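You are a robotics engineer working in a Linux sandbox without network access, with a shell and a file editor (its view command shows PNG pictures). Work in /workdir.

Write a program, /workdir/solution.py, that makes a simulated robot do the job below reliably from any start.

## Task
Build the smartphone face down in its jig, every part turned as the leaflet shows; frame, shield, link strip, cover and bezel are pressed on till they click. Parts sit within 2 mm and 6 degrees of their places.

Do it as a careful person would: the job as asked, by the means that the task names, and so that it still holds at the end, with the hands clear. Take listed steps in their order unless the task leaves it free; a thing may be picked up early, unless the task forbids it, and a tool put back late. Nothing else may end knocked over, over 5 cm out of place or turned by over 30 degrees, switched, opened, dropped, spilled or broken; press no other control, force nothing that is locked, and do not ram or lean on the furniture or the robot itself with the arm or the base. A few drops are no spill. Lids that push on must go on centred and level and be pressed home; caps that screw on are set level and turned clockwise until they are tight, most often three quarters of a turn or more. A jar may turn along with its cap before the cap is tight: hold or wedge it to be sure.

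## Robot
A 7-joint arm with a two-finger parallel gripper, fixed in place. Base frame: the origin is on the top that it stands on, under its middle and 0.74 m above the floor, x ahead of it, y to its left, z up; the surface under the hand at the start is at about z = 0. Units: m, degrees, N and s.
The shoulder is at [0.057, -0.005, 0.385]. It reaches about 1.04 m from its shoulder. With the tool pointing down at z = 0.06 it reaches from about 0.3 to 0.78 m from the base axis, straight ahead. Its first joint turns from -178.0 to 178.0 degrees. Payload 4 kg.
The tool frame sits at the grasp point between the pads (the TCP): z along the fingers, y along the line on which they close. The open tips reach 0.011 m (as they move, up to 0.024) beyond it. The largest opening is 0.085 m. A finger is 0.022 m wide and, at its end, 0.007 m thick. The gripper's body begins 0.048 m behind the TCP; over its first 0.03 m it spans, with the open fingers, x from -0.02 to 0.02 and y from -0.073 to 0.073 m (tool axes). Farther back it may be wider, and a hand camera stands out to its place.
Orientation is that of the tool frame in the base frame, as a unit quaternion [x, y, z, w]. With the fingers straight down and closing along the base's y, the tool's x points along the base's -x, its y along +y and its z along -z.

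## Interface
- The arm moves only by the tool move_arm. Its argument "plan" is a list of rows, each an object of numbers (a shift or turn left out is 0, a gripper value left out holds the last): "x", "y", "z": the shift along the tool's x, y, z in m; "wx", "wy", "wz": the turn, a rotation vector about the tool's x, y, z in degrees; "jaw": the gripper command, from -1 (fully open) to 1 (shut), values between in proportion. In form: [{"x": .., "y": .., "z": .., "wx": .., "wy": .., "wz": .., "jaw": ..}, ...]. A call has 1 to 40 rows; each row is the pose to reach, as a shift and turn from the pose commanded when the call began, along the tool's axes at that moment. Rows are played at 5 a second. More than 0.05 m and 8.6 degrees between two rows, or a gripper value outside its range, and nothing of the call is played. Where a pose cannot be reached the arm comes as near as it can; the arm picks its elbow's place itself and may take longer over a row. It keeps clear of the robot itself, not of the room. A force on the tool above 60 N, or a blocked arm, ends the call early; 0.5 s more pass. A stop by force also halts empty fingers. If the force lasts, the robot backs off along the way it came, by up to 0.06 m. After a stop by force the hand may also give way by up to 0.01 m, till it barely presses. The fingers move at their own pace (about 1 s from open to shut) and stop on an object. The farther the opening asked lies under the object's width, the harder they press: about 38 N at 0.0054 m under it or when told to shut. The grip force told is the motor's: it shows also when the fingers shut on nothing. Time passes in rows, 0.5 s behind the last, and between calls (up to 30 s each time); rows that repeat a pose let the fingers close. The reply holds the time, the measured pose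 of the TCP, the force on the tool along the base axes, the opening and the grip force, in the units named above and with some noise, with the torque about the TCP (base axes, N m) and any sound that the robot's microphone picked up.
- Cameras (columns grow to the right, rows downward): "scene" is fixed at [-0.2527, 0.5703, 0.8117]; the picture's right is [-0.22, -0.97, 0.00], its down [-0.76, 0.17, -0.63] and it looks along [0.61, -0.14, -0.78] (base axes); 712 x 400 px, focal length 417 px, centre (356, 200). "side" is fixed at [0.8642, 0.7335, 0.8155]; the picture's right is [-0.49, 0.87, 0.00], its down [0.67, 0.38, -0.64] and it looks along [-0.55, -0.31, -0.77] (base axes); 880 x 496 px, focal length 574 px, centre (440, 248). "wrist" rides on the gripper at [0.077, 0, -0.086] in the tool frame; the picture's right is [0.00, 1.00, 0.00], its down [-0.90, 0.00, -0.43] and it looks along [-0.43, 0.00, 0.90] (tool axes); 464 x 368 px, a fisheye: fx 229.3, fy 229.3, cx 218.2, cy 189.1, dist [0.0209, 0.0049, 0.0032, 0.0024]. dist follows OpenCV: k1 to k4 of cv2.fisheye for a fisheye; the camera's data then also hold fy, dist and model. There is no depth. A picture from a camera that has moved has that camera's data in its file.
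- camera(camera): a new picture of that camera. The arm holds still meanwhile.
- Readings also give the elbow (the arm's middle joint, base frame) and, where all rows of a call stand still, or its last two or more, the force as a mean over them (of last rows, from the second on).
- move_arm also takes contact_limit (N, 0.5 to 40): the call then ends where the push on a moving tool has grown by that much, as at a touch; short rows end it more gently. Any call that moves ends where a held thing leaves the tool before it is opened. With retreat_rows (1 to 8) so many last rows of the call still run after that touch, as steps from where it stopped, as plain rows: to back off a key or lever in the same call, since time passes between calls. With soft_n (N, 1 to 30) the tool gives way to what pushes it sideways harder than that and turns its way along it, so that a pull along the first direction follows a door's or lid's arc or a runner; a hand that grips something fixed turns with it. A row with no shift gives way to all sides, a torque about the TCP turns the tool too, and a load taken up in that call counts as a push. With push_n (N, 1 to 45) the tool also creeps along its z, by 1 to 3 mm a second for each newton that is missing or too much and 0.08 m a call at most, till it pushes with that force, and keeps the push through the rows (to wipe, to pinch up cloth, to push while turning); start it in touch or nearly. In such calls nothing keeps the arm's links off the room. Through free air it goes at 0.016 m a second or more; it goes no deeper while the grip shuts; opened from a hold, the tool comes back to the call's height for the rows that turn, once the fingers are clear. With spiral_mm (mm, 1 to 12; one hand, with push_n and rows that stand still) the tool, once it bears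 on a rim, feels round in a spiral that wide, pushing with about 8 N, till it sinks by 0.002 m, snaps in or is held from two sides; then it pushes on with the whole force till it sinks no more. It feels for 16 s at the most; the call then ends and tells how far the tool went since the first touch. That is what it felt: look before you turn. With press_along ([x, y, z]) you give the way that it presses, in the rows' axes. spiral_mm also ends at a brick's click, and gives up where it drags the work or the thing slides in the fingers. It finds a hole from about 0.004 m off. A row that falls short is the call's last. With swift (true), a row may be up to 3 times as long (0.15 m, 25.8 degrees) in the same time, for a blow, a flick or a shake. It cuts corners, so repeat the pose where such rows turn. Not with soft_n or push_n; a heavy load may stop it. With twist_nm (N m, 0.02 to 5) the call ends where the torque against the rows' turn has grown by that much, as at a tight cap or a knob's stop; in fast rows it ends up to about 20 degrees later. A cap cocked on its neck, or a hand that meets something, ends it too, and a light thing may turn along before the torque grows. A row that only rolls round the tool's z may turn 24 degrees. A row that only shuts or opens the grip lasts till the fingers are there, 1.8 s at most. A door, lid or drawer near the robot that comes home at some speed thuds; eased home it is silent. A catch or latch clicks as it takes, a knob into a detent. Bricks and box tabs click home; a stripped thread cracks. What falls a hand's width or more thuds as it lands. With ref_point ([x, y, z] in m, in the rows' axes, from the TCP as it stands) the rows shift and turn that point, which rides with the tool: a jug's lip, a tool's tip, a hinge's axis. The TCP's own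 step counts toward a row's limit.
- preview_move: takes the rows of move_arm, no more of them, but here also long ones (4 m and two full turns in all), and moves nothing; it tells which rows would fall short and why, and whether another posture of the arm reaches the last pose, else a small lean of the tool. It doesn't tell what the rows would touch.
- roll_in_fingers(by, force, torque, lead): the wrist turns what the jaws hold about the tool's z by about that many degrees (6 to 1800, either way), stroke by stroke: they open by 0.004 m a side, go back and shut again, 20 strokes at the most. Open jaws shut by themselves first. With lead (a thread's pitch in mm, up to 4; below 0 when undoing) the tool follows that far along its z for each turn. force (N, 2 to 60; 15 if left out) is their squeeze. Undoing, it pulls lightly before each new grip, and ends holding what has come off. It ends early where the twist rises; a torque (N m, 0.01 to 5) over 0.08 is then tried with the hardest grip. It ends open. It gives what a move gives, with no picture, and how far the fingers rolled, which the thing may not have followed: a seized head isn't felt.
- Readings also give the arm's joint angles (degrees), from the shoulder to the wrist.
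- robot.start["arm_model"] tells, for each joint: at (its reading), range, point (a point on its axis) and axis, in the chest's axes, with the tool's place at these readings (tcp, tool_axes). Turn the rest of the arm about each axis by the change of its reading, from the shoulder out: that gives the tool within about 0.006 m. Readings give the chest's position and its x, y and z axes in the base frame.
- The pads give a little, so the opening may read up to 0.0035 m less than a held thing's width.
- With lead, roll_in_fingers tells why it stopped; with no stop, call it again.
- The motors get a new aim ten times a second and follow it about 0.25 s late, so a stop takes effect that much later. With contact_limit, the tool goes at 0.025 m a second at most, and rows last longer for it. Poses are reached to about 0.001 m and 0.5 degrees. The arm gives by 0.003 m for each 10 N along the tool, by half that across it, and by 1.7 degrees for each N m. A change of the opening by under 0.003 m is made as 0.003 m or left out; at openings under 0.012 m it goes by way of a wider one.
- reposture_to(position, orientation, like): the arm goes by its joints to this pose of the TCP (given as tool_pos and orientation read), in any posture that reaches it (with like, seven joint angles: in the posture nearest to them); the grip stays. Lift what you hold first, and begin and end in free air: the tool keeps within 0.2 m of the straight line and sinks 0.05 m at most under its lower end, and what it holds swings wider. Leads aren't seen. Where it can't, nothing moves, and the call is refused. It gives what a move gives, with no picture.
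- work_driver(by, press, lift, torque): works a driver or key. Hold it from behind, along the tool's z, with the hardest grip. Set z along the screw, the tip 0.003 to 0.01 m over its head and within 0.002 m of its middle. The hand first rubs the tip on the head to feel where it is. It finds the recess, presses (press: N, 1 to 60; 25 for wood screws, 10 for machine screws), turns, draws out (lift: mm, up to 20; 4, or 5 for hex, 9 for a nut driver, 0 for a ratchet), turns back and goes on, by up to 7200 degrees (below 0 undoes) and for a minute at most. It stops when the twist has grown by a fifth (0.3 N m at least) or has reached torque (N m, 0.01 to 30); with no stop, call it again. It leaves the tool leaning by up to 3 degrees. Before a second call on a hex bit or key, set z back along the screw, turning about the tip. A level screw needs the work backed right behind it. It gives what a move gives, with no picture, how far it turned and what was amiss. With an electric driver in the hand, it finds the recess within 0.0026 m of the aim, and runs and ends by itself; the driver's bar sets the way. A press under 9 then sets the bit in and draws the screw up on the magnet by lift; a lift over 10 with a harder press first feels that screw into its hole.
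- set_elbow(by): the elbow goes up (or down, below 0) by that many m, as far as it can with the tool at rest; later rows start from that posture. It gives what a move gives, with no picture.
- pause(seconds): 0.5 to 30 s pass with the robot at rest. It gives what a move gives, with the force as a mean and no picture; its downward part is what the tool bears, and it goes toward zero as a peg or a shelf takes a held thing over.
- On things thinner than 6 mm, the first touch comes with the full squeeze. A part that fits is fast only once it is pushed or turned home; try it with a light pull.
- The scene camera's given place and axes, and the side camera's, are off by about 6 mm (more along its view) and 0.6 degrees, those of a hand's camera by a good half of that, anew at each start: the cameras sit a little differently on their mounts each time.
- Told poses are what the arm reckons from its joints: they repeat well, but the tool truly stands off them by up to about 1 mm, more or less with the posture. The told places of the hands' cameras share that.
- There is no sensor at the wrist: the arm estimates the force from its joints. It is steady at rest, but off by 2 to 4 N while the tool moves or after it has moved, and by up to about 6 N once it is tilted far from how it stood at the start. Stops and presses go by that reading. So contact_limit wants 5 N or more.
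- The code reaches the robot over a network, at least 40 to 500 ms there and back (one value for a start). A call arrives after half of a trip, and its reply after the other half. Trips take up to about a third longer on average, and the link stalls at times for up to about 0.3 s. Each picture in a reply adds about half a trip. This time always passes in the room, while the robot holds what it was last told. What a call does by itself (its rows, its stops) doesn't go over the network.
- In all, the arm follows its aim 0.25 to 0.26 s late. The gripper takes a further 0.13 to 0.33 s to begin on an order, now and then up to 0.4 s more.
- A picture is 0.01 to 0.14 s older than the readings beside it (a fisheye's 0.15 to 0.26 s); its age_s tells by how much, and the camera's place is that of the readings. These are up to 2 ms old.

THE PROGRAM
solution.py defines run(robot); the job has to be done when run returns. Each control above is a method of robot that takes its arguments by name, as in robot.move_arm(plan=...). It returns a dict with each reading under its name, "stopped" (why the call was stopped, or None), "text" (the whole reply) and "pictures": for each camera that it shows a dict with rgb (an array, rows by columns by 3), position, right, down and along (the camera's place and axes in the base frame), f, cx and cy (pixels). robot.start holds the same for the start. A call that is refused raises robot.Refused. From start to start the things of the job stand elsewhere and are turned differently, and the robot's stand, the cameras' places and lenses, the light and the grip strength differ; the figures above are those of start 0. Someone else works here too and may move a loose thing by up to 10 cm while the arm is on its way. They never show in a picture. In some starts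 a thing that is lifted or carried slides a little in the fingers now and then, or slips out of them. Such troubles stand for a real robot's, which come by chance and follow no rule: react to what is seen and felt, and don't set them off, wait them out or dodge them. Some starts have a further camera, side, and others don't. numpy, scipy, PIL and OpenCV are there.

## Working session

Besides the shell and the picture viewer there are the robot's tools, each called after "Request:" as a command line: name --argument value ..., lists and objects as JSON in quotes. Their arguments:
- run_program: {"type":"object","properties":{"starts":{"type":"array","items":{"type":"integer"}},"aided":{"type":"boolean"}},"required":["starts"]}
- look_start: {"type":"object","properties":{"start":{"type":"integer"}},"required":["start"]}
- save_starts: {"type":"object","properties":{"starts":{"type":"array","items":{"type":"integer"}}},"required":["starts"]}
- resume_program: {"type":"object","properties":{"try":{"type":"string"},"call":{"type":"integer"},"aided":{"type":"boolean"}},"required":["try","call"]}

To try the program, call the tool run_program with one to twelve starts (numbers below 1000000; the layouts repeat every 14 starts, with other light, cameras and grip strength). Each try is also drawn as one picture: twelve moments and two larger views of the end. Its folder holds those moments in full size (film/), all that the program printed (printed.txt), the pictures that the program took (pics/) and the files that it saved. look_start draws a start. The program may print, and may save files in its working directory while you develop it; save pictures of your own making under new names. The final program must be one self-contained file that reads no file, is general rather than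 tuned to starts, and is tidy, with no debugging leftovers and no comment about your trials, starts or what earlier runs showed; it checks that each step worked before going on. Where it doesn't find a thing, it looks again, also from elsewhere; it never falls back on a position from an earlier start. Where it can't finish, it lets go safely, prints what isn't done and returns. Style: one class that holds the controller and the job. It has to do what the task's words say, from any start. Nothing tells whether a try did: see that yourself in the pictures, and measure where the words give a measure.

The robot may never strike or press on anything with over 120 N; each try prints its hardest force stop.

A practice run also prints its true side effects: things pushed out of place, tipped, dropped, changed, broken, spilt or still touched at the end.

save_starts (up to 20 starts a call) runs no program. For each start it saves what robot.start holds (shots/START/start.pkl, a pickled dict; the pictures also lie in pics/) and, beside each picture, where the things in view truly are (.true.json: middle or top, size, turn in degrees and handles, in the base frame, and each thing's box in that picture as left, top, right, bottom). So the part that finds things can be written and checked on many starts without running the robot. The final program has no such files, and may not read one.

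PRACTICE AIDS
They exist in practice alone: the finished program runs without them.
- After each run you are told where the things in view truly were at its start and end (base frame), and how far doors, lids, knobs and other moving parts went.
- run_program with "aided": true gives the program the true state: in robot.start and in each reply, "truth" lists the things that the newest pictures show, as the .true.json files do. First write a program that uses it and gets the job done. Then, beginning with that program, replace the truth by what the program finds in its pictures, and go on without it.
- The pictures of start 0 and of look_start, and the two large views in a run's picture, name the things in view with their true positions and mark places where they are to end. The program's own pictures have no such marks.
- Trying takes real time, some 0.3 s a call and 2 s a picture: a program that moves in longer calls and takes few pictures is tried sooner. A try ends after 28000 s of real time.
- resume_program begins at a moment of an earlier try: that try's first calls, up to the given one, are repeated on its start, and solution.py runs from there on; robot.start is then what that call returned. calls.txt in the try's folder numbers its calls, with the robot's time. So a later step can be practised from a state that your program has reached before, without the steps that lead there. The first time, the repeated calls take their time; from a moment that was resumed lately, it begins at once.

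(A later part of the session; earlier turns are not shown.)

```bash
cd /workdir && cat src/40_find.py
```

```text
    # ------------------------------------------------------------------ getting to know the bench

    def find_jig(self):
        """Finds the jig from afar and confirms it from above."""
        self.glide(self.shifted(self.tool, (0, 0, max(0, .38 - self.tool[2, 3]))))
        for bearing in (None, -50, 0, 50):
            if bearing is not None:
                self.swing(self.pose(self.shoulder + .4 * self.pose(turn=(0, 0, bearing * DEG))[:3, 0]) @ FACE_DOWN)
            found = [guess for view in self.fixed_views() + [self.picture()]
                     for guess in self.candidates('jig', view, (.35, 0), .6, PAD[2], 2)]
            for _, guess in sorted(found, key=lambda guess: -guess[0])[:2]:
                with contextlib.suppress(OutOfReach):
                    view = self.look_at(guess[:3, 3], .47)
                    pose, share = self.sight_jig(view, guess)
                    if share > .4 and self.colour_score('jig', pose, [view]) > .35:
                        return pose
        raise Trouble('the jig is nowhere to be seen')

    def sight_jig(self, view, guess):
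        pose = self.candidates('jig', view, guess[:3, 3], .13, PAD[2], 1)[0][1]
        return self.fit('jig', pose, [view], (20, 20, 10, 2, 2, 10), (10, 8, 6, 4, 3, 2))

    def calibrate(self, jig):
        """Learns from the jig how the hand camera truly sits and how it shows colours."""
        views, sightings = [], []
        first = 2.3 if self.joints[6] > 0 else -2.3
        for (distance, side), share in zip(((.25, 0), (.14, 15), (.14, -15)) * 2, (1, 1, .33, -.33, -.33, -1)):
            views.append(self.look_at(self.apply(jig, PAD), distance, side, first * share))
            jig = self.level(self.sight_jig(views[-1], jig)[0])
            sightings.append(jig[:3, 3].copy())
        rows = [np.c_[np.eye(3), -self.eye_of(view)[:3, :3]] for view in views] + [np.eye(6)[2], .05 * np.eye(6)[3:]]
        solution = np.linalg.lstsq(np.vstack(rows), np.concatenate(sightings + [np.zeros(4)]), rcond=None)[0]
        jig[:3, 3], self.mount = solution[:3], self.mount @ self.pose(solution[3:])
        jig, _ = self.fit('jig', jig, views, (5, 5, 1, .3, .3, 3), (6, 5, 4, 3, 2), calibrate=True)
        jig[2, 3] = self.feel_height(self.apply(jig, PAD)) - PAD[2]
        jig, share = self.fit('jig', self.level(jig), views, (5, 5, .005, .3, .3, 3), (5, 4, 3, 2, 2), calibrate=True)
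        if share < .55:
            raise Trouble('the views of the jig do not agree')
        margin = np.stack(np.meshgrid((-.042, .042), np.linspace(-.06, .06, 30), .0135), -1).reshape(-1, 3)
        slate = np.median(np.vstack([self.colours_at(view, self.apply(jig, margin)) for view in views]), 0)
        self.balance = self.balance * np.float32(COLOURS['slate'][0] / slate * np.sqrt(slate.mean() / 85))
        label = np.stack(np.meshgrid(np.linspace(-.03, .03, 40), np.linspace(-.079, -.071, 8), .0135), -1).reshape(-1, 3)
        ends = [self.level(jig) @ self.pose(turn=(0, 0, turn)) for turn in (0, np.pi)]
        self.poses['jig'] = max(ends, key=lambda end: sum(
            self.colours_at(view, self.apply(end, label)).mean(1).std() for view in views[::3]))
        self.table = jig[2, 3]

    def colours_at(self, view, points):
        return self.sample(view, self.project(view, points)[0][None])[0]

    def feel_height(self, point):
        """The height at which the shut fingers touch a surface that is seen at a point."""
        self.open_to(0)
        tool = self.pose(point + (0, 0, self.tip_reach(0)), (0, 0, self.yaw_of(self.tool @ FACE_DOWN))) @ FACE_DOWN
        self.travel(tool)
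        self.glide(self.shifted(tool, (0, 0, .008)), step=.008)
        self.glide(self.shifted(tool, (0, 0, -.012)), step=.6 * MM, contact_limit=6)
        touched = self.reply['stopped']
        height = self.tool[2, 3] - self.tip_reach(0)
        self.glide(self.lifted(self.tool), step=.012)
        self.open_to(.085)
        if not touched:
            raise Trouble('the fingers felt nothing where the jig was seen')
        return height

    def fixed_views(self):
        """New pictures from the cameras that stand in the room."""
        return [self.view_of(self.robot.camera(camera=name)['pictures'][name]) for name in self.cameras]

    def survey(self, rows=(-.04,)):
        """Looks over the bench on both sides of the jig."""
        self.overview = []
        for y, x in itertools.product(rows, (0, -.22, -.44, .22, .44)):
            with contextlib.suppress(OutOfReach):
                self.overview.append(self.look_at(self.apply(self.poses['jig'], np.array([x, y, .01])), .27))

    def overview_of(self, pose, radius=.24):
        return [view for view in self.overview if np.linalg.norm((view['middle'] - pose[:3, 3])[:2]) < radius]

    def find_leaflet(self):
        """Finds the leaflet, which leans back behind the jig, by its pale face and the table round its foot."""
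        lean = self.pose(turn=(62 * DEG, 0, 0)) @ self.pose((0, LEAFLET[1], 0))
        face = self.apply(lean, np.stack(np.meshgrid(np.linspace(-.2, .2, 15), (-.14, -.125, -.08), 0), -1).reshape(-1, 3))
        ground = np.array([(x, y, 0) for x in np.linspace(-.2, .2, 15) for y in (-.008, -.02)]
                          + [(a * x, y, 0) for a in (-1, 1) for x in (.22, .235) for y in (0, .01, .02)])
        options = np.array([self.poses['jig'] @ self.pose((x, y, 0), (0, 0, yaw * DEG)) for x, y, yaw in itertools.product(
            np.arange(-.12, .121, .015), np.arange(.11, .3, .01), range(-27, 28, 3))])
        points = np.einsum('nij,pj->npi', options[:, :3, :3], np.r_[face, ground]) + options[:, None, :3, 3]
        score = 0
        for view in self.fixed_views() + self.overview:
            pixels, seen = self.project(view, points)
            rgb = self.sample(view, pixels)
            paleness = self.likeness(rgb, 'white') - self.likeness(rgb, 'table')
            score = score + (seen * paleness) @ np.r_[np.ones(len(face)), -np.ones(len(ground))]
        self.leaflet = options[np.argmax(score)] @ lean

    def find_trays(self):
        """Finds the two blue trays. The small one is known by the parts on its stands."""
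        found = sorted((guess for view in self.overview for guess in self.candidates(
            'large tray', view, view['middle'], .12, .008, 1)), key=lambda guess: -guess[0])
        first = found[0][1]
        second = next((pose for _, pose in found if np.linalg.norm(pose[:3, 3] - first[:3, 3]) > .25), first)
        options = []
        for places in ((first, second), (second, first)):
            for name, pose in zip(TRAYS, places):
                pose[2, 3] = self.table
                self.poses[name] = self.turned_like(name, pose, self.poses['jig'])
                self.track_tray(name, self.overview_of(pose, .3))
            stands = {name: self.stand_of(name) for name in STANDS}
            stocked = sum(self.colour_score(name, stand, self.overview_of(stand)) for name, stand in stands.items())
            options.append((stocked, dict(self.poses)))
        self.poses = max(options, key=lambda option: option[0])[1]

    def track_tray(self, name, views, slack=15, least=0.0):
        """Corrects a tray's pose, off by about slack mm, if at least a share of its edges agree. Tells whether they did."""
        reaches = (14, 12, 9, 6, 4, 3, 2) if slack > 5 else (6, 4, 3, 2)
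        pose, share = self.fit(name, self.poses[name], views, (slack, slack, .01, .01, .01, slack / 2),
                               reaches, self.occluders(name, self.poses[name]))
        if share >= least:
            self.poses[name] = pose
        return share >= least

    # ------------------------------------------------------------------ what lies where

    def rests_on(self, name, base):
        """Whether a thing is the base, or has been fitted onto it directly or through others."""
        return name == base or name in self.fitted and self.rests_on(self.seats[name][0], base)

    def place(self, name, pose):
        """Notes a thing's pose, and moves along what has been fitted onto it."""
        moved = pose @ np.linalg.inv(self.poses[name])
        for other in self.poses:
            if self.rests_on(other, name):
                self.poses[other] = moved @ self.poses[other]

    def seat_of(self, name):
        base, place = self.seats[name]
        return self.poses[base] @ self.pose(np.array(place) * MM)

    def stand_of(self, name):
        return self.poses['small tray'] @ self.pose(np.r_[STANDS[name][:2], 11] * MM)

    def on_stand(self, name, pose, within):
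        return name in STANDS and np.linalg.norm((pose - self.stand_of(name))[:3, 3]) < within

    def top_of(self, name, pose):
        return self.apply(pose, np.array([0, 0, self.models[name]['points'][:, 2].mean()]))

    def underside(self, name, pose, margin=0.0):
        """Points all over a part's underside, and as far beyond its edges as the margin says."""
        sides = [np.linspace(-half, half, int(half / .002) + 4) for half in self.models[name]['size'][:2] / 2 + margin]
        return self.apply(pose, np.stack(np.meshgrid(*sides, 0), -1).reshape(-1, 3))

    def turned_like(self, name, pose, reference):
        """Of the turns in which a thing looks the same, the one nearest to a reference."""
        step = 2 * np.pi / SYMMETRY.get(name, 1)
        return pose @ self.pose(turn=(0, 0, step * round((self.yaw_of(reference) - self.yaw_of(pose)) / step)))

    def headroom(self, points, *without):
        """How far points lie above the table and, for the lower ones, above the things on it, each along its own up."""
        room = points[:, 2] - self.table
        low = np.flatnonzero(room < room.min() + .045)
        points = points[low]
        least, most = points.min(0), points.max(0)
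        for name, pose in self.poses.items():
            model = self.models[name]
            near = (np.maximum(least - pose[:3, 3], pose[:3, 3] - most)[:2] < .71 * model['size'].max()).all()
            if near and not any(self.rests_on(name, other) for other in without):
                local = (points - pose[:3, 3]) @ pose[:3, :3]
                over = (abs(local[:, :2]) < model['size'][:2] / 2).all(1)
                if over.any():
                    tops = np.append(model['shape'][:, 5], -1)[self.top_plate(model, local[over, :2])]
                    room[low[over]] = np.minimum(room[low[over]], local[over, 2] - tops)
        return room

    def rested(self, name, pose, view=None):
        """Where a part would come to rest if it sank through a pose, straight down or along a view's line of sight."""
        way = self.eye_of(view)[:3, 3] - self.top_of(name, pose) if view else np.array([0, 0, 1])
        for height in np.arange(.044, -MM, -2 * MM):
            lowered = self.shifted(pose, way / way[2] * (self.table + height - pose[2, 3]))
            if np.quantile(self.headroom(self.underside(name, lowered, -MM), name), .25) < MM:
                break
        return lowered

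    def let_lie(self, name):
        """Notes how a part is likely to lie after it has left the fingers."""
        own = self.poses[name] @ self.models[name]['frame']
        pose, self.models[name] = max(((own @ np.linalg.inv(model['frame']), model) for model in self.attitudes[name]),
                                      key=lambda option: option[0][2, 2])
        self.place(name, self.rested(name, self.level(pose)))

    def upright(self, name):
        return self.models[name] is self.attitudes[name][0]

    def loose(self, *without):
        return [name for name in PARTS if name in self.poses and name not in self.fitted and name not in without]

    def lying_on(self, name):
        """The loose parts that lie on a part."""
        size, back = self.models[name]['size'], np.linalg.inv(self.poses[name])
        points = {other: self.underside(other, back @ self.poses[other], -MM) for other in self.loose(name)}
        return [other for other, local in points.items()
                if ((abs(local[:, :2]) < size[:2] / 2).all(1) & (local[:, 2] > size[2] / 2)).any()]

    def occluders(self, name, pose):
        """The boxes of the parts that may hide some of a thing at a pose."""
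        moved, reach = pose @ np.linalg.inv(self.poses.get(name, pose)), .09 + .6 * self.models[name]['size'].max()
        return [self.boxes_of(other, moved @ self.poses[other] if self.rests_on(other, name) else self.poses[other])
                for other in PARTS if other in self.poses and other not in (name, self.seats.get(name, ('',))[0])
                and (self.rests_on(other, name) or self.apart(self.poses[other], pose) < reach)]

    # ------------------------------------------------------------------ finding parts

    def plausibility(self, name, pose):
        """Whether a part could be at a pose, from 0 to 1: not inside other things that look like it, nor in the air."""
        model = self.models[name]
        if model['size'].max() > .1:
            return 1.0
        level = np.clip(.75 * model['flank'], 2 * MM, 4.5 * MM)
        points = self.underside(name, pose @ self.pose((0, 0, level)), -1.5 * MM)
        bridging = self.fitted & {'link strip'}
        room = self.headroom(points, name, *bridging)
        in_fixed = (self.headroom(points, name, *bridging, *self.loose()) < 0).mean()
        afloat = room.min() > level + .008 and 'cover' in self.poses
        doubt = (1 - .4 * (room < 0).mean()) if self.upright(name) else .75 * (room > 0).mean() ** 3
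        if name == 'shield' or not self.upright(name):
            doubt *= 1 - .7 * self.share_over(LOOKALIKES.get(model['colours'][0], ()), points, name)
        lean = self.tilt_of(pose) / ((28 + 22 * abs(model['frame'][2, 2])) * DEG)
        return doubt * (1 - in_fixed) ** 3 * (.4 if afloat else 1) / (1 + lean ** 4)

    def share_over(self, colours, points, without):
        """The share of the points at which the uppermost surface is close by and has one of some colours."""
        over, nearest = np.zeros(len(points), bool), np.full(len(points), .016)
        for name in self.poses:
            model, local = self.models[name], self.apply(np.linalg.inv(self.poses[name]), points)
            plates = self.top_plate(model, local[:, :2])
            heights = local[:, 2] - model['shape'][plates, 5]
            top = (plates >= 0) & (heights < nearest) & (name != without)
            over[top], nearest[top] = np.isin(model['colours'], colours)[plates[top]], heights[top]
        return over.mean()

    def rate(self, name, start, views, spread, reaches):
        """Fits a part to views from a starting pose: (rating from 0 to 1, pose)."""
        pose, share = self.fit(name, start, views, spread, reaches, self.occluders(name, start))
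        for extent in (.92,) if self.upright(name) else (.92, .55):
            share *= self.colour_score(name, pose, views, self.occluders(name, pose), extent)
        return share * self.plausibility(name, pose), pose

    def guesses(self, name, views, stand=False):
        """The poses in which wide views may show a part, best first: (rating, pose)."""
        found = [(score, self.rested(name, pose, view)) for view in views
                 for score, pose in self.candidates(name, view, view['middle'], .16, self.table + .015, 4)]
        found.sort(key=lambda guess: -guess[0] * self.plausibility(name, guess[1]))
        tries = [(self.stand_of(name), (4, 4, .2, .2, .2, 2), .5)] if stand else []
        tries += [(pose, (8, 8, 3, 8, 8, 10), 0) for _, pose in found[:10]]
        rated = []
        for pose, spread, bonus in tries:
            if len(rated) < 6 and all(self.apart(pose, other) > .008 for _, other in rated):
                near = [view for view in views if np.linalg.norm((view['middle'] - pose[:3, 3])[:2]) < .24] or views
                rating, pose = self.rate(name, pose, near, spread, (6, 4, 3, 2, 2))
                rated.append(((rating + .1 * bonus) * (1 + bonus), pose))
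        return sorted(rated, key=lambda guess: -guess[0])

    def take_stock(self):
        """Notes where the overview shows each part. The small ones are likelier to lie in their tray than elsewhere."""
        tray, bounds = self.poses['small tray'], self.models['small tray']['size'] / 2
        for name in sorted(PARTS, key=lambda name: (name == 'cover', -self.models[name]['size'].prod())):
            favour = 2 * self.is_small(name)
            _, pose = max(self.guesses(name, self.overview, name in STANDS),
                          key=lambda guess: guess[0] * (1 + favour * (abs(self.gap(tray, guess[1])[0]) < bounds)[:2].all()))
            self.poses[name] = self.turned_like(name, pose, self.poses['jig'])

    def strays(self, name, views):
        """Where something of a part's size shows on a tray or the table, and nothing else is noted: (rating, pose)."""
        others = [self.boxes_of(other, pose) for other, pose in self.poses.items() if other not in TRAYS + (name,)]
        cell, size = 2 * MM, self.attitudes[name][0]['size']
        for view in views:
            rgb, seen, points = self.plan_view(view, view['middle'], .2, self.table, cell)
            known = self.hidden(points.reshape(-1, 3), self.eye_of(view)[:3, 3], others, 3 * MM).reshape(seen.shape)
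            bare = np.maximum(self.likeness(rgb, 'tray', 1.2), self.likeness(rgb, 'table', 1.2)) > .4
            seen[[0, -1]] = seen[:, [0, -1]] = False
            unknown = cv2.morphologyEx(np.uint8(~bare & ~known), cv2.MORPH_OPEN, np.ones((3, 3)))
            count, labels = cv2.connectedComponents(unknown | ~seen)
            for blob in (labels == label for label in range(1, count)):
                mismatch = abs(np.log(blob.sum() * cell ** 2 / (1.2 * size[:2].prod())))
                if seen[blob].all() and mismatch < 1.3:
                    pose = self.pose(points[blob].mean(0) - (0, 0, size[2] / 2))
                    yield .4 - .15 * mismatch, self.rested(name, pose, view)

    def search(self, name, views):
        """The places at which wide views may show a part, however it lies, best first."""
        noted, found, strays = self.models[name], [], list(self.strays(name, views))
        for self.models[name] in self.attitudes[name]:
            found += self.guesses(name, views)
            if max(rating for rating, _ in found) > .5:
                break
        self.models[name], places = noted, []
        found = [(rating + .3 * any(self.apart(pose, other) < .012 for _, other in strays), pose) for rating, pose in found]
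        for rating, pose in sorted(found + strays, key=lambda guess: -guess[0]):
            if rating > .05 and all(self.apart(pose, other) > .02 for other in places):
                places.append(pose)
        return places[:4]

    def refine(self, name, start, views):
        """The fit to close views from a starting pose: (rating, pose). Lying flat is the likelier way."""
        pose, _ = self.fit(name, start, views, (8, 8, 8, 20, 20, 12), (10, 8, 6, 4), self.occluders(name, start))
        rating, pose = self.rate(name, pose, views, (4, 4, 4, 10, 10, 8), (3, 2, 2))
        favour, fits = 1.05 if self.upright(name) else 1.3, [(rating, pose)]
        for flat in [pose] if self.tilt_of(pose) < 9 * DEG else [pose, start]:
            rating, flat = self.rate(name, self.level(flat), views, (2, 2, 2, .05, .05, 3), (4, 3, 2, 2))
            fits.append((favour * rating, flat))
        return max(fits, key=lambda entry: entry[0])

    def shows_hollow(self, name, pose, views):
        """Whether a can lies with its open side up: then its inner walls show as a dark line within a bright rim."""
        size = self.models[name]['size']
        inset, along = np.meshgrid(np.arange(-3.5, 3.5, .25) * MM, np.linspace(-.3, .3, 25), indexing='ij')
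        depths = []
        for view, axis, side in itertools.product(views, (0, 1), (-1, 1)):
            plan = np.stack([side * (size[axis] / 2 - inset), along * size[1 - axis]][::1 - 2 * axis], -1)
            rgb = self.sample(view, self.project(view, self.apply(pose, np.insert(plan, 2, size[2], -1)))[0])
            red = rgb[..., 0]
            rim = np.maximum.accumulate(red * (red > rgb[..., 1:].max(-1) + 8))
            floor = np.maximum.accumulate(red[::-1])[::-1]
            depths.append((np.maximum(np.minimum(rim, floor) - red, 0).max(0) / red.max(0)).mean())
        self.log('hollow', np.round(depths, 2))
        return np.median(depths) > .03

    def recognise(self, name, guess, views):
        """The best fit of a part to close views of a place, however it lies: (rating, pose, model)."""
        noted, rated, doubt = self.models[name], [], 1
        point = views[0]['middle']
        for model in self.attitudes[name]:
            self.models[name] = model
            found = [pose for _, pose in self.candidates(name, views[0], point, .035, point[2], 2)]
            starts = [guess] + found[:1] + [self.rested(name, pose, views[0]) for pose in found]
            if model is noted and guess is self.poses[name]:
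                starts += [guess @ self.pose((x, y, 0)) for x, y in itertools.product((-.005, 0, .005), repeat=2) if x or y]
            for index, start in enumerate(starts):
                if index < 2 or max(entry[0] for entry in rated) < .5:
                    for turn in (0, np.pi / 2) if name == 'shield' else (0,):
                        rating, pose = self.refine(name, start @ self.pose(turn=(0, 0, turn)), views)
                        known = model is noted and not self.upright(name) and self.apart(pose, guess) < .005
                        stowed = self.upright(name) and self.on_stand(name, pose, 4 * MM)
                        rated.append((rating * (1.5 if known else 1.3 if stowed else doubt), pose, model))
            if self.upright(name):
                doubt = 1 - max(entry[0] for entry in rated)
                if doubt < .6:
                    break
        rating, pose, model = max(rated, key=lambda entry: entry[0])
        if name == 'shield' and abs(model['frame'][2, 2]) > .5:
            self.models[name] = model
            self.models[name] = model = self.attitudes[name][int(self.shows_hollow(name, pose, views))]
            pose = pose if self.upright(name) else self.refine(name, pose, views)[1]
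        self.models[name] = noted
        return rating, pose, model

    def grounded(self, name, pose, views):
        """The pose with its height taken from what the part lies on, where that is near the height that was seen."""
        gap = self.headroom(self.underside(name, pose, -1.5 * MM), name, *self.lying_on(name)).min()
        if abs(gap) > 2 * MM or name in CLICKING and self.distance_to_seat(name, pose) < .005:
            return pose
        lowered = self.shifted(pose, (0, 0, -gap))
        return self.fit(name, lowered, views, (2, 2, .02, .05, .05, 2), (3, 2, 2), self.occluders(name, pose))[0]

    def distance_to_seat(self, name, pose):
        return self.apart(pose, self.seat_of(name))

    def inspect(self, name, guess, spin):
        """Looks closely at a place from two sides: (rating, pose, model, views)."""
        point, distance = self.top_of(name, guess), .135 + .2 * max(0, self.models[name]['size'].max() - .03)
        views = [self.look_at(point, distance, side, spin) for side in (-17, 17)]
        return (*self.recognise(name, guess, views), views)

    def leads(self, name):
        """Where a part may be: where it was last seen, then near there, then anywhere on the bench."""
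        yield self.poses[name]
        print(f'looking for the {name}')
        place = self.poses[name][:3, 3]
        with contextlib.suppress(OutOfReach):
            if np.linalg.norm(place - self.poses['jig'][:3, 3]) < .12:
                self.find_phone()
            yield from self.search(name, [self.look_at(place, .24, side) for side in (-12, 12)])
        for rows in ((-.04,), (.06, -.14), (.02, -.22)):
            self.survey(rows)
            for tray in TRAYS:
                self.track_tray(tray, self.overview_of(self.poses[tray], .3))
            yield from self.search(name, self.overview)

    def locate(self, name):
        """Finds a part precisely, and returns the views that show it or what covers it."""
        best = 0, None, None, None
        for count, guess in enumerate(self.leads(name)):
            with contextlib.suppress(OutOfReach):
                found = self.inspect(name, guess, self.likely_spin(name, guess))
                if found[0] > .15 and self.apart(found[1], guess) > .015:
                    found = self.inspect(name, found[1], None)
                self.log('RATING', name, round(found[0], 2), fmt(found[1]), fmt(found[2]['frame']) if found[2]['frame'][2, 2] < 1 else '')
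                best = max(best, found, key=lambda entry: entry[0])
                if best[0] > min(.36, .42 - .012 * count):
                    break
                if self.lying_on(name) and name not in self.astray | self.fitted:
                    return found[3]
        rating, pose, model, views = best
        if rating < .18:
            raise Stuck(f'the {name} is nowhere to be seen')
        self.models[name] = model
        self.astray.discard(name)
        self.place(name, self.turned_like(name, pose, self.poses['jig']) if self.upright(name) else pose)
        for tray in TRAYS:
            if self.apart(self.poses[tray], pose) < .17 and not self.track_tray(tray, views, 3, .4):
                self.track_tray(tray, views, 15, .42)
        if self.on_stand(name, pose, 3.5 * MM):
            shift = (pose - self.stand_of(name))[:3, 3] * (1, 1, 0)
            self.place('small tray', self.shifted(self.poses['small tray'], shift))
        self.place(name, self.grounded(name, self.poses[name], views))
        return views

    def likely_spin(self, name, pose):
        """The last joint's angle at which the hand is likely to take a part, so that it can look from there."""
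        plan = self.distance_to_seat(name, pose) > .005 and self.plan_grip(name, pose, self.seat_of(name), ask=False)
        return self.spin_of(pose @ plan['hold']) if plan else None

    def track_phone(self, views):
        """Corrects the poses of the jig and of the large parts that show in it. Returns how well the jig was seen."""
        on_top = ['cover'] if 'cover' in self.fitted else ['frame'] if 'frame' in self.fitted else ['display']
        if on_top == ['frame'] and self.held != 'link strip':  # the fingers that hold the strip hide the board
            on_top.append('main board')
        shares = []
        for name in ['jig'] + [name for name in on_top if name in self.fitted]:
            slack = 3 if name == 'jig' or self.seats[name][0] == 'battery' else .5
            spread = (slack, slack, .4 if name == 'jig' else .2, .1, .1, slack)
            reaches = (6, 4, 3, 2, 2) if slack > 1 else (2, 2, 2)
            pose, share = self.fit(name, self.poses[name], views, spread, reaches, self.occluders(name, self.poses[name]))
            shares.append(share)
            if share > .4:
                self.place(name, self.level(pose))
        return shares[0]

    def find_phone(self):
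        """Finds the jig again after it has been moved."""
        view = self.look_at(self.poses['jig'][:3, 3], .35)
        sightings = []
        for name in {'jig', 'display', 'frame', 'cover'} & (self.fitted | {'jig'}):
            for _, pose in self.candidates(name, view, view['middle'], .13, self.top_of(name, self.poses[name])[2], 2):
                pose = min((self.at_height(pose, self.table) @ self.pose(turn=(0, 0, turn)) for turn in (0, np.pi)),
                           key=lambda end: np.linalg.norm(self.gap(self.poses['jig'], end)[1]))
                sightings.append(self.fit('jig', pose, [view], (20, 20, .1, .1, .1, 10), (10, 8, 6, 4, 3, 2)))
        pose, share = max(sightings, key=lambda sighting: sighting[1])
        if share > .3:
            self.place('jig', self.level(pose))

    def anchored(self, name, view):
        """The view with its camera's place corrected, so that what a part is set on shows where it is noted."""
        noted, base = dict(self.poses), self.seats[name][0]
        self.track_phone([view])
        moved, self.poses = noted[base] @ np.linalg.inv(self.poses[base]), noted
        return dict(view, mounted=moved @ view['mounted'])

    def misfit(self, name, views):
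        """How far a part lies off its seat: sideways, in its turn, and upward at its lowest and its highest corner."""
        self.track_phone(views)
        views = [self.anchored(name, view) for view in views]
        pose = self.poses[name]
        self.place(name, self.fit(name, pose, views, (2, 2, 2, 5, 5, 5), (3, 2, 2), self.occluders(name, pose))[0])
        between = np.linalg.inv(self.seat_of(name)) @ self.poses[name]
        heights = self.underside(name, between)[:, 2]
        self.log('MISFIT', name, fmt(between), 'rise', round(heights.max() / MM, 2))
        return abs(between[:2, 3]).max(), abs(self.yaw_of(between)), heights.min(), heights.max()
```

View /workdir/runs/051_start197/film.png

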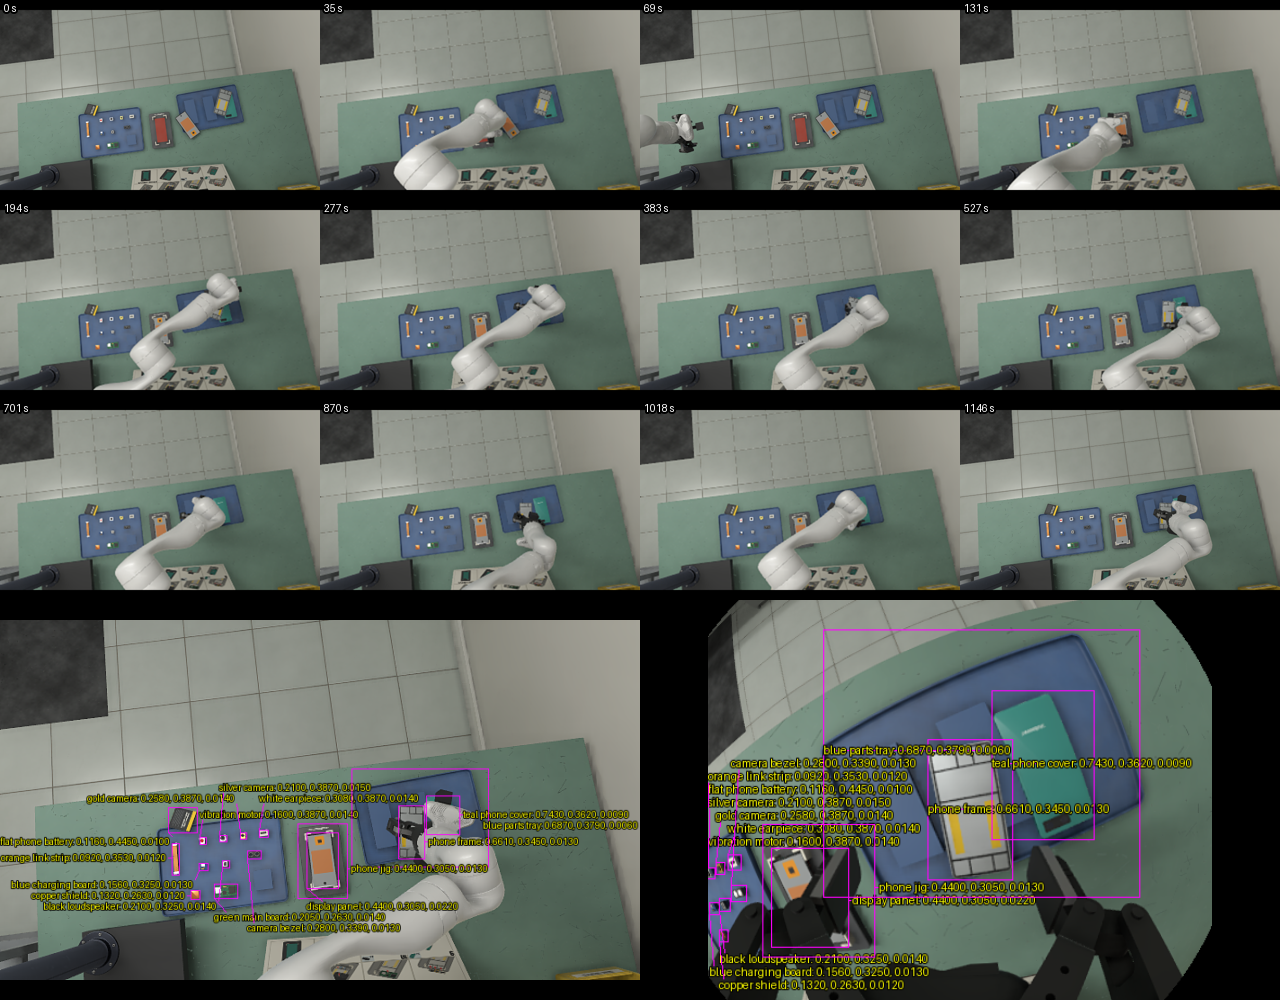

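```bash
cd /workdir && python3 mk.py e_job.py && cat dev.py e_job.py | head -120; sed -n 195,260p src/20_vision.py
```

```text
import pickle, time, base64, zlib, traceback
def fmt(T): return f"{np.round(T[:3,3]*1e3,2).tolist()} {Rotation.from_matrix(T[:3,:3]).as_euler('ZYX',degrees=True).round(1).tolist()}"
BUDGET = 1900
class Dev(PhoneBuilder):
    calls = 0
    npic = 0
    def log(self, *a):
        with open('log.txt', 'a') as f: print(f"[{self.calls} t{self.reply['t']}]", *a, *([f'cpu {time.process_time():.0f}'] if a[0] == '=====' else []), file=f)
    def command(self, control, **k):
        if self.calls > BUDGET: raise SystemError('budget')
        try: super().command(control, **k)
        except Trouble as e:
            if not isinstance(e, OutOfReach): self.calls += 1; self.log('  SLIP', control, self.reply['stopped'], fmt(self.tool @ FACE_DOWN), self.width, self.reply['gripper_force']); raise
            self.log('  refused', e, k.get('position'), np.round(k.get('like', 0))); raise
        self.calls += 1
        r = self.reply
        extra = [l for l in r['text'].split('\n') if l.split(':')[0] not in KNOWN]
        with open('trace.txt', 'a') as f:
            print(self.calls, r['t'], control, len(k.get('plan', ())), {a: b for a, b in k.items() if a not in ('plan', 'position', 'orientation', 'like')}, fmt(self.tool @ FACE_DOWN), 'w', r['width'], r['gripper_force'], 'F', self.force.tolist(), 'q', r['joint angles'], r['stopped'], extra, file=f)
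        if r['stopped'] or extra: self.log('  !', control, r['stopped'], extra)
    def view_of(self, picture, hand=None):
        v = super().view_of(picture, hand); self.calls += 1; self.npic += 1
        v['id'] = self.calls
        pickle.dump(dict(picture=picture, tool=self.tool, width=self.width, hand=hand is not None, mount=self.mount, poses=dict(self.poses), held=self.held, grip=self.grip, fitted=set(self.fitted), att=self.att(), seats=dict(self.seats)), open(f'v{self.calls:04d}.pkl', 'wb'))
        return v
    def fit(self, name, pose, views, spread, *a, **k):
        T, s = super().fit(name, pose, views, spread, *a, **k)
        if 0: self.log('  fit', name, [v['id'] for v in views], spread, fmt(T), round(s, 2), ('mount ' + fmt(self.mount)) if k.get('calibrate') else '')
        return T, s
    def reaches(self, tool):
        r = super().reaches(tool)
        if next(self.postures(tool), None) is not None and np.linalg.norm(tool[:2, 3]) <= .42: self.calls += 1
        return r
    def install(self, name):
        self.command('pause', seconds=.5); self.checkpoint(name)
        return super().install(name)
    def prepare(self):
        self.quiet = 1; super().prepare(); self.quiet = 0
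    def let_go(self):
        import sys
        self.log('TROUBLE', sys.exc_info()[1]); super().let_go()
    def att(self): return {n: k for n in self.models for k, a in enumerate(self.attitudes[n]) if a is self.models[n] and k}
    def checkpoint(self, tag):
        st = {k: v for k, v in self.__dict__.items() if k not in ('robot', 'models', 'reply', 'attitudes') and not callable(v)}
        st['atts'] = self.att()
        pickle.dump(st, open(f'ck_{self.calls:04d}_{tag}.pkl'.replace(' ', '_'), 'wb'))
    @classmethod
    def make(cls, robot, state):
        if state is None: return cls(robot)
        self = cls.__new__(cls); self.robot = robot
        self.attitudes = {name: self.build_attitudes(name) for name in MODELS}; self.models = {name: a[0] for name, a in self.attitudes.items()}; self.astray = set(); self.shoved = []
        self.__dict__.update(pickle.loads(zlib.decompress(base64.b64decode(state))))
        for n, k in getattr(self, 'atts', {}).items(): self.models[n] = self.attitudes[n][k]
        if 'tool_pos' in robot.start: self.note(robot.start)
        if not hasattr(self, 'aim'): self.aim = self.tool
        return self
KNOWN = {'stops so far','t','tool_pos','orientation','force','mean force','moment','width','gripper_force','joint angles','elbow',"joints allow a turn about the tool's z of",'chest position','chest axes'}
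def tr(b,*keys):
    r=b.robot.camera(camera='wrist'); b.calls+=1
    T=r.get('truth') or []
    if isinstance(T,dict): T=T.get('things',T)
    for t in T:
        if any(k in t['name'] for k in keys): b.log('   TRUE',{k:v for k,v in t.items() if k not in('box','size')})
def run(robot):
    b=Dev.make(robot,STATE)
    try:
        if STATE is not None:
            global STEPS
            i=next(i for i,s in enumerate(STEPS) if s[0] not in b.fitted and b.seats[s[0]]==s[1:]); STEPS=STEPS[i:]; b.prepare=lambda:None
        b.build()
    except Exception: print(traceback.format_exc()[-700:])

    @staticmethod
    def hue_of(rgb):
        red, green, blue = np.moveaxis(np.asarray(rgb, np.float32), -1, 0)
        mean = (red + green + blue) / 3 + 12
        return np.stack([(red - green) / mean, ((red + green) / 2 - blue) / mean], -1) * .7

    def likeness(self, rgb, colour, lenience=1.0):
        """How well pixels match a colour, from 0 to 1. Bright metal and glass lose their hue in a highlight."""
        typical, spread = COLOURS[colour]
        match = 1 / (1 + (((self.hue_of(rgb) - self.hue_of(typical)) / (spread * lenience)) ** 2).sum(-1) ** 2 / 2)
        light = rgb.mean(-1)
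        if colour == 'dark':
            return match * np.clip((135 - light) / 55, 0, 1)
        if colour == 'navy':
            glint = self.likeness(rgb, 'grey') * np.clip((light - 85) / 30, 0, 1)
            return np.maximum(match * np.clip((135 - light) / 55, 0, 1), glint)
        if colour in ('lens', 'slate'):
            return match * np.clip((185 - light) / 50, 0, 1)
        if colour in ('grey', 'white'):
            return match * np.clip((light - 60) / 55, 0, 1)
        if colour in ('gold', 'copper', 'orange', 'yellow'):
            match = match * np.clip((light - 40) / 35, 0, 1)
        if colour in ('gold', 'copper'):
            return np.maximum(match, np.clip((light - 190) / 40, 0, 1) * np.clip((rgb[..., 0] - rgb[..., 2]) / 30, 0, 1))
        return match

    # ------------------------------------------------------------------ fitting a model to pictures

    def match_edges(self, name, pose, view, reach, bodies):
        """Looks for each visible edge point of a model within reach pixels of where the pose puts it.

        Returns the points, how the edge's pixel offset grows as they move, the offsets found and their weights.
        """
        model, eye = self.models[name], self.eye_of(view)[:3, 3]
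        normals = model['normals'] @ pose[:3, :3].T
        tops = self.apply(pose, model['points'])
        feet = self.apply(pose, np.c_[model['points'][:, :2], model['feet']])
        facing = ((eye - tops) * normals).sum(1) > 0
        black = np.isin(model['inner'], ('dark', 'lens', 'slate', 'tray'))
        points = np.where((facing & black)[:, None], feet, tops)
        pixels, inside = self.project(view, points)
        slope = np.stack([self.project(view, points + axis)[0] - pixels for axis in np.eye(3) * 1e-5], -1) / 1e-5
        along = np.einsum('nij,nj->ni', slope, np.cross(pose[:3, 2], normals))
        along /= np.linalg.norm(along, axis=1)[:, None]
        across = along[:, ::-1] * (-1, 1)
        gradient = np.einsum('ni,nij->nj', across, slope)
        flank = abs((gradient * (tops - feet)).sum(1)) * (facing & ~black)
        trust = np.where(flank > 3.5, .25, np.exp(-(flank / .8) ** 2))
        seen = inside & (trust > .1) & ~self.hidden(points + normals * .1 * MM, eye, [self.boxes_of(name, pose)])
        seen[seen] = ~self.hidden(points[seen], eye, bodies, .6 * MM)
        if view['hand']:
            seen[seen] = ~self.hidden(points[seen], eye, [view['hand']], -.6 * MM if name == self.held else 2 * MM)
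        if not seen.any():
            return np.zeros((0, 3)), np.zeros((0, 3)), np.zeros(0), np.zeros(0), np.zeros(0)
        offsets = np.arange(-reach - 2, reach + 2.01, .25)
        lines = pixels[seen, None] + across[seen, None] * offsets[:, None]
        profile = sum(self.sample(view, lines + along[seen, None] * side) for side in (-1, 0, 1)) / 3
        change = profile[:, 12:-4] - profile[:, 4:-12]
        strength = np.where(model['outline'][seen, None], np.linalg.norm(change, axis=2),
                            np.einsum('nsc,nc->ns', change, model['step'][seen]))
        belongs = np.zeros(strength.shape)
        for colour in set(model['inner'][seen]):
            rows = model['inner'][seen] == colour
            within, beyond = self.likeness(profile[rows, 2:-14], colour), self.likeness(profile[rows, 14:-2], colour)
            belongs[rows] = .25 + .75 * np.clip(within * (1.4 - beyond), 0, 1)
```

Request:
run_program --starts '[197]'

```text
start 197: the program ran to its end; ended at 1387 s after 1073 calls; force stops 1, the hardest at 60 N; side effects: none; picture: runs/052_start197/film.png
truly, at the start (base frame, m): display panel middle [0.569, 0.312, 0.013], turned 28.0 degrees; black loudspeaker middle [0.21, 0.325, 0.014], turned -180.0 degrees; blue charging board middle [0.156, 0.325, 0.013], turned -180.0 degrees; vibration motor middle [0.16, 0.387, 0.014], turned -180.0 degrees; green main board middle [0.205, 0.263, 0.014], turned -180.0 degrees; white earpiece middle [0.308, 0.387, 0.014], turned -180.0 degrees; gold camera middle [0.258, 0.387, 0.014], turned -180.0 degrees; silver camera middle [0.21, 0.387, 0.015], turned -180.0 degrees; flat phone battery middle [0.116, 0.445, 0.01], turned -111.0 degrees; phone frame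 middle [0.754, 0.4, 0.016], turned -25.0 degrees; copper shield middle [0.132, 0.263, 0.012], turned -180.0 degrees; orange link strip middle [0.092, 0.353, 0.012], turned -180.0 degrees; teal phone cover middle [0.779, 0.384, 0.009], turned -177.0 degrees; camera bezel middle [0.28, 0.339, 0.013], turned -180.0 degrees; smartphone leaflet middle [0.493, 0.029, 0.133], turned 177.0 degrees; phone jig middle [0.44, 0.305, 0.013], turned 180.0 degrees
truly, at the end (base frame, m): display panel middle [0.44, 0.305, 0.022], turned 180.0 degrees; black loudspeaker middle [0.459, 0.357, 0.028], turned -180.0 degrees; blue charging board middle [0.439, 0.357, 0.028], turned -180.0 degrees; vibration motor middle [0.42, 0.357, 0.028], turned 180.0 degrees; green main board middle [0.44, 0.276, 0.029], turned -180.0 degrees; white earpiece middle [0.456, 0.253, 0.028], turned -180.0 degrees; gold camera middle [0.437, 0.253, 0.029], turned 180.0 degrees; silver camera middle [0.421, 0.253, 0.029], turned 180.0 degrees; flat phone battery middle [0.441, 0.319, 0.028], turned -180.0 degrees; phone frame middle [0.44, 0.305, 0.025], turned 180.0 degrees; copper shield middle [0.456, 0.276, 0.032], turned 180.0 degrees; orange link strip middle [0.439, 0.319, 0.032], turned 179.0 degrees; teal phone cover middle [0.44, 0.305, 0.031], turned 180.0 degrees; camera bezel middle [0.43, 0.253, 0.037], turned 179.0 degrees; phone jig middle [0.44, 0.305, 0.013], turned -180.0 degrees; smartphone leaflet middle [0.493, 0.029, 0.133], turned 177.0 degrees
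looking for the cover
the fingers missed the battery; trying again
the fingers missed the battery; trying again
the phone is built
```

```bash
cd /workdir && cat t37.py t38.py && ls runs/051_start197 && ls runs/051_start197/pics | head -70 | tr '\n' ' ' && ls runs/051_start197/pics | wc -l && sed -n 1,30p runs/051_start197/calls.txt | cut -c1-200
```

```text
"""t37.py DIR x y z radius ids... : plan views round a point from a try's own pictures -> tmp/a.png"""
import sys,json,numpy as np,cv2
d=sys.argv[1]; c=np.array(list(map(float,sys.argv[2:5]))); r=float(sys.argv[5]); yaw=np.radians(float(sys.argv[6])); tiles=[]
N=260
for i in sys.argv[7:]:
    f=f'{d}/pics/{int(i):03d}_wrist'; im=cv2.imread(f+'.png'); j=json.load(open(f+'.json'))
    R=np.c_[j['right'],j['down'],j['along']]
    s=np.linspace(-r,r,N); X,Y=np.meshgrid(s,-s)
    P=c+X[...,None]*[np.cos(yaw),np.sin(yaw),0]+Y[...,None]*[-np.sin(yaw),np.cos(yaw),0]
    L=(P-j['position'])@R; rad=np.hypot(L[...,0],L[...,1]); a=np.arctan2(rad,L[...,2]); sc=a*np.polyval(np.append(j['dist'][::-1],1),a**2)/rad
    t=cv2.remap(im,(L[...,0]*sc*j['f']+j['cx']).astype('f'),(L[...,1]*sc*j['fy']+j['cy']).astype('f'),cv2.INTER_CUBIC)
    cv2.putText(t,i,(3,14),0,.5,(0,255,255),1); tiles.append(t)
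while len(tiles)%6: tiles.append(0*tiles[0])
cv2.imwrite('tmp/a.png',np.vstack([np.hstack(tiles[k:k+6]) for k in range(0,len(tiles),6)]))
from off2 import *
import json
ck=pickle.load(open('runs/045_start171/ck_0657_link_strip.pkl','rb'))
b=new(); b.__dict__.update({k:v for k,v in ck.items() if k!='atts'})
def V(i,w=.085,d='runs/046_start185'):
    f=f'{d}/pics/{i:03d}_wrist'; j=json.load(open(f+'.json')); j={k:np.array(v) if isinstance(v,list) else v for k,v in j.items()}
    j['rgb']=cv2.imread(f+'.png')[...,::-1].copy()
    R=np.c_[j['right'],j['down'],j['along']]; U,_,Vt=np.linalg.svd(R); R=U@Vt; j['right'],j['down'],j['along']=R.T
    C=np.c_[[0,1,0],[-.9,0,-.43],[-.43,0,.9]]; C=C/np.linalg.norm(C,axis=0)
    T=np.eye(4); T[:3,:3]=R@C.T; T[:3,3]=j['position']-T[:3,:3]@CAMERA
    return PhoneBuilder.view_of(b,j,b.hand_boxes(T,w))
b.balance=np.ones(3,np.float32); b.mount=np.eye(4)
vs=[V(i) for i in (9,12,16,20,24,27,31)]
jig=b.poses['jig']
for k in range(3): jig2,s=b.fit('jig',jig,vs[1:],(.5,.5,.005,.01,.01,.3),(14,10,8,6,5,4,3,2),calibrate=True)
margin = np.stack(np.meshgrid((-.042, .042), np.linspace(-.06, .06, 30), .0135), -1).reshape(-1, 3)
slate = np.median(np.vstack([b.colours_at(view, b.apply(jig, margin)) for view in vs[1:]]), 0)
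b.balance = np.float32(COLOURS['slate'][0] / slate * np.sqrt(slate.mean() / 85))
print(s,fmt(b.mount),b.balance)
def loc(n,I):
    vs=[dict(V(i),middle=b.top_of(n,b.poses[n])) for i in I]
    r,p,m=b.recognise(n,b.poses[n],vs); print(n,I,round(r,2),fmt(np.linalg.inv(b.seat_of(n))@p),'plaus',round(b.plausibility(n,p),2),'lying',b.lying_on(n)); return p,vs
if __name__=='__main__':
    b.track_phone([V(662),V(665)])
    p,vs=loc('main board',(662,665)); b.place('main board',b.level(p))
    b.place('link strip',b.seat_of('link strip'))
    ims=[]
    for I in ((710,713),(749,752),(786,789)):
        p,vs=loc('main board',I); ims+=[draw(b,'main board',p,v,400) for v in vs]
        print([(round(s,2),fmt(np.linalg.inv(b.seat_of('main board'))@c)) for s,c in b.candidates('main board',vs[0],vs[0]['middle'],.035,vs[0]['middle'][2],2)])
    save('tmp/a.png',grid(ims,3))
calls.txt
film
film.png
pics
printed.txt
solution.py
000_scene.json 000_scene.png 000_side.json 000_side.png 000_wrist.json 000_wrist.png 002_scene.json 002_scene.png 003_side.json 003_side.png 005_wrist.json 005_wrist.png 009_wrist.json 009_wrist.png 012_wrist.json 012_wrist.png 016_wrist.json 016_wrist.png 020_wrist.json 020_wrist.png 024_wrist.json 024_wrist.png 027_wrist.json 027_wrist.png 031_wrist.json 031_wrist.png 044_wrist.json 044_wrist.png 048_wrist.json 048_wrist.png 051_wrist.json 051_wrist.png 056_wrist.json 056_wrist.png 061_wrist.json 061_wrist.png 062_scene.json 062_scene.png 063_side.json 063_side.png 068_wrist.json 068_wrist.png 072_wrist.json 072_wrist.png 077_wrist.json 077_wrist.png 087_wrist.json 087_wrist.png 090_wrist.json 090_wrist.png 106_wrist.json 106_wrist.png 109_wrist.json 109_wrist.png 114_wrist.json 114_wrist.png 117_wrist.json 117_wrist.png 121_wrist.json 121_wrist.png 124_wrist.json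 124_wrist.png 127_wrist.json 127_wrist.png 131_wrist.json 131_wrist.png 146_wrist.json 146_wrist.png 149_wrist.json 149_wrist.png 384
1 1.0 s move_arm
2 1.1 s camera
3 1.1 s camera
4 2.2 s pause
5 2.3 s camera
6 7.0 s reposture_to
7 8.1 s pause
8 8.1 s camera
9 10.3 s reposture_to
10 11.3 s pause
11 11.4 s camera
12 13.0 s reposture_to
13 14.1 s pause
14 14.1 s camera
15 19.5 s reposture_to
16 20.6 s pause
17 20.6 s camera
18 25.6 s reposture_to
19 26.6 s pause
20 26.7 s camera
21 28.7 s reposture_to
22 29.8 s pause
23 29.9 s camera
24 35.3 s reposture_to
25 36.4 s pause
26 36.4 s camera
27 38.6 s move_arm
28 39.4 s move_arm
29 40.6 s reposture_to
30 41.8 s move_arm
```

```bash
cd /workdir && grep -nE 'battery|=====' runs/052_start197/log.txt | cut -c1-190 | head -60; cat src/50_plan.py | sed -n 1,200p | grep -n 'def ' 
```

```text
3:[52 t68.9] ===== display cpu 16
16:[92 t135.5] ===== frame cpu 18
65:[355 t538.8] ===== motor cpu 112
78:[399 t586.2] ===== charging board cpu 113
93:[454 t647.6] ===== loudspeaker cpu 116
106:[503 t695.9] ===== silver camera cpu 118
123:[556 t757.6] ===== gold camera cpu 120
136:[600 t808.2] ===== earpiece cpu 123
149:[641 t852.9] ===== battery cpu 124
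150:[649 t865.7] RATING battery 0.82 [116.14, 443.84, 7.35] [-111.7, -15.4, 5.1] 
151:[649 t865.7] carry battery 1.9 hardness 0 shove None
152:[649 t865.7] PLAN battery [115.81, 444.05, 8.31] [-111.7, -15.4, 5.1] hold [0.0, 0.0, 21.6] [90.0, 0.0, 0.0] cost 1.8518 width 0.0521 bite 0.0016
156:[661 t880.9] TROUBLE the fingers missed the battery
157:[669 t897.2] RATING battery 0.77 [110.98, 439.25, 8.07] [-104.5, -16.9, 4.6] 
158:[669 t897.2] carry battery 1.9 hardness 0 shove None
159:[669 t897.2] PLAN battery [111.21, 439.36, 8.76] [-104.4, -17.0, 4.6] hold [0.0, 0.0, 21.97] [-90.0, 0.0, 0.0] cost 1.8593 width 0.0521 bite 0.0012
163:[681 t913.4] TROUBLE the fingers missed the battery
164:[690 t922.3] RATING battery 0.87 [108.43, 435.98, 8.06] [-103.5, -16.3, 4.1] 
165:[690 t922.3] carry battery 2.6 hardness 0 shove None
166:[690 t922.3] PLAN battery [108.5, 435.99, 8.32] [-103.5, -16.3, 4.1] hold [0.0, 2.24, 23.23] [-90.0, 10.0, 0.0] cost 2.6285 width 0.0521 bite 0.0016
174:[722 t961.3] RATING battery 0.77 [439.27, 318.29, 25.51] [179.9, 0.0, -0.0] 
175:[722 t961.3] MISFIT battery [0.17, 0.26, 0.85] [-0.2, 0.6, -1.2] rise 1.71
176:[722 t961.3] ===== main board cpu 129
189:[769 t1007.9] ===== shield cpu 131
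210:[844 t1096.3] ===== link strip cpu 135
229:[921 t1193.1] ===== main board cpu 138
242:[960 t1238.9] ===== cover cpu 141
249:[966 t1244.3] CHECK battery 0.7 [-0.05, -0.68, 0.74] [0.5, 2.5, 0.4]
267:[1019 t1323.5] ===== bezel cpu 143
5:    def finger_points(self, width, play, inset=-.3 * MM, half=.0117):
14:    def hold_pose(self, width, turn, offset=0.0, pitch=0.0, roll=0.0):
23:    def ways_to_hold(self, width, length):
39:    def plan_grip(self, name, pose, seat=None, ask=True):
80:    def free_spots(self, name, room=0.0):
90:    def plan_move(self, name, spots):
101:    def plan_detour(self, name):
110:    def plan_righting(self, name):
125:    def awkwardness(self, name, pose):
133:    def push_poses(self, name, yaw, contact, way):
152:    def shoves(self, name, pose):
174:    def overlap(self, name, pose):
178:    def disparity(self, name, first, second):
182:    def plan_shove(self, name):
```

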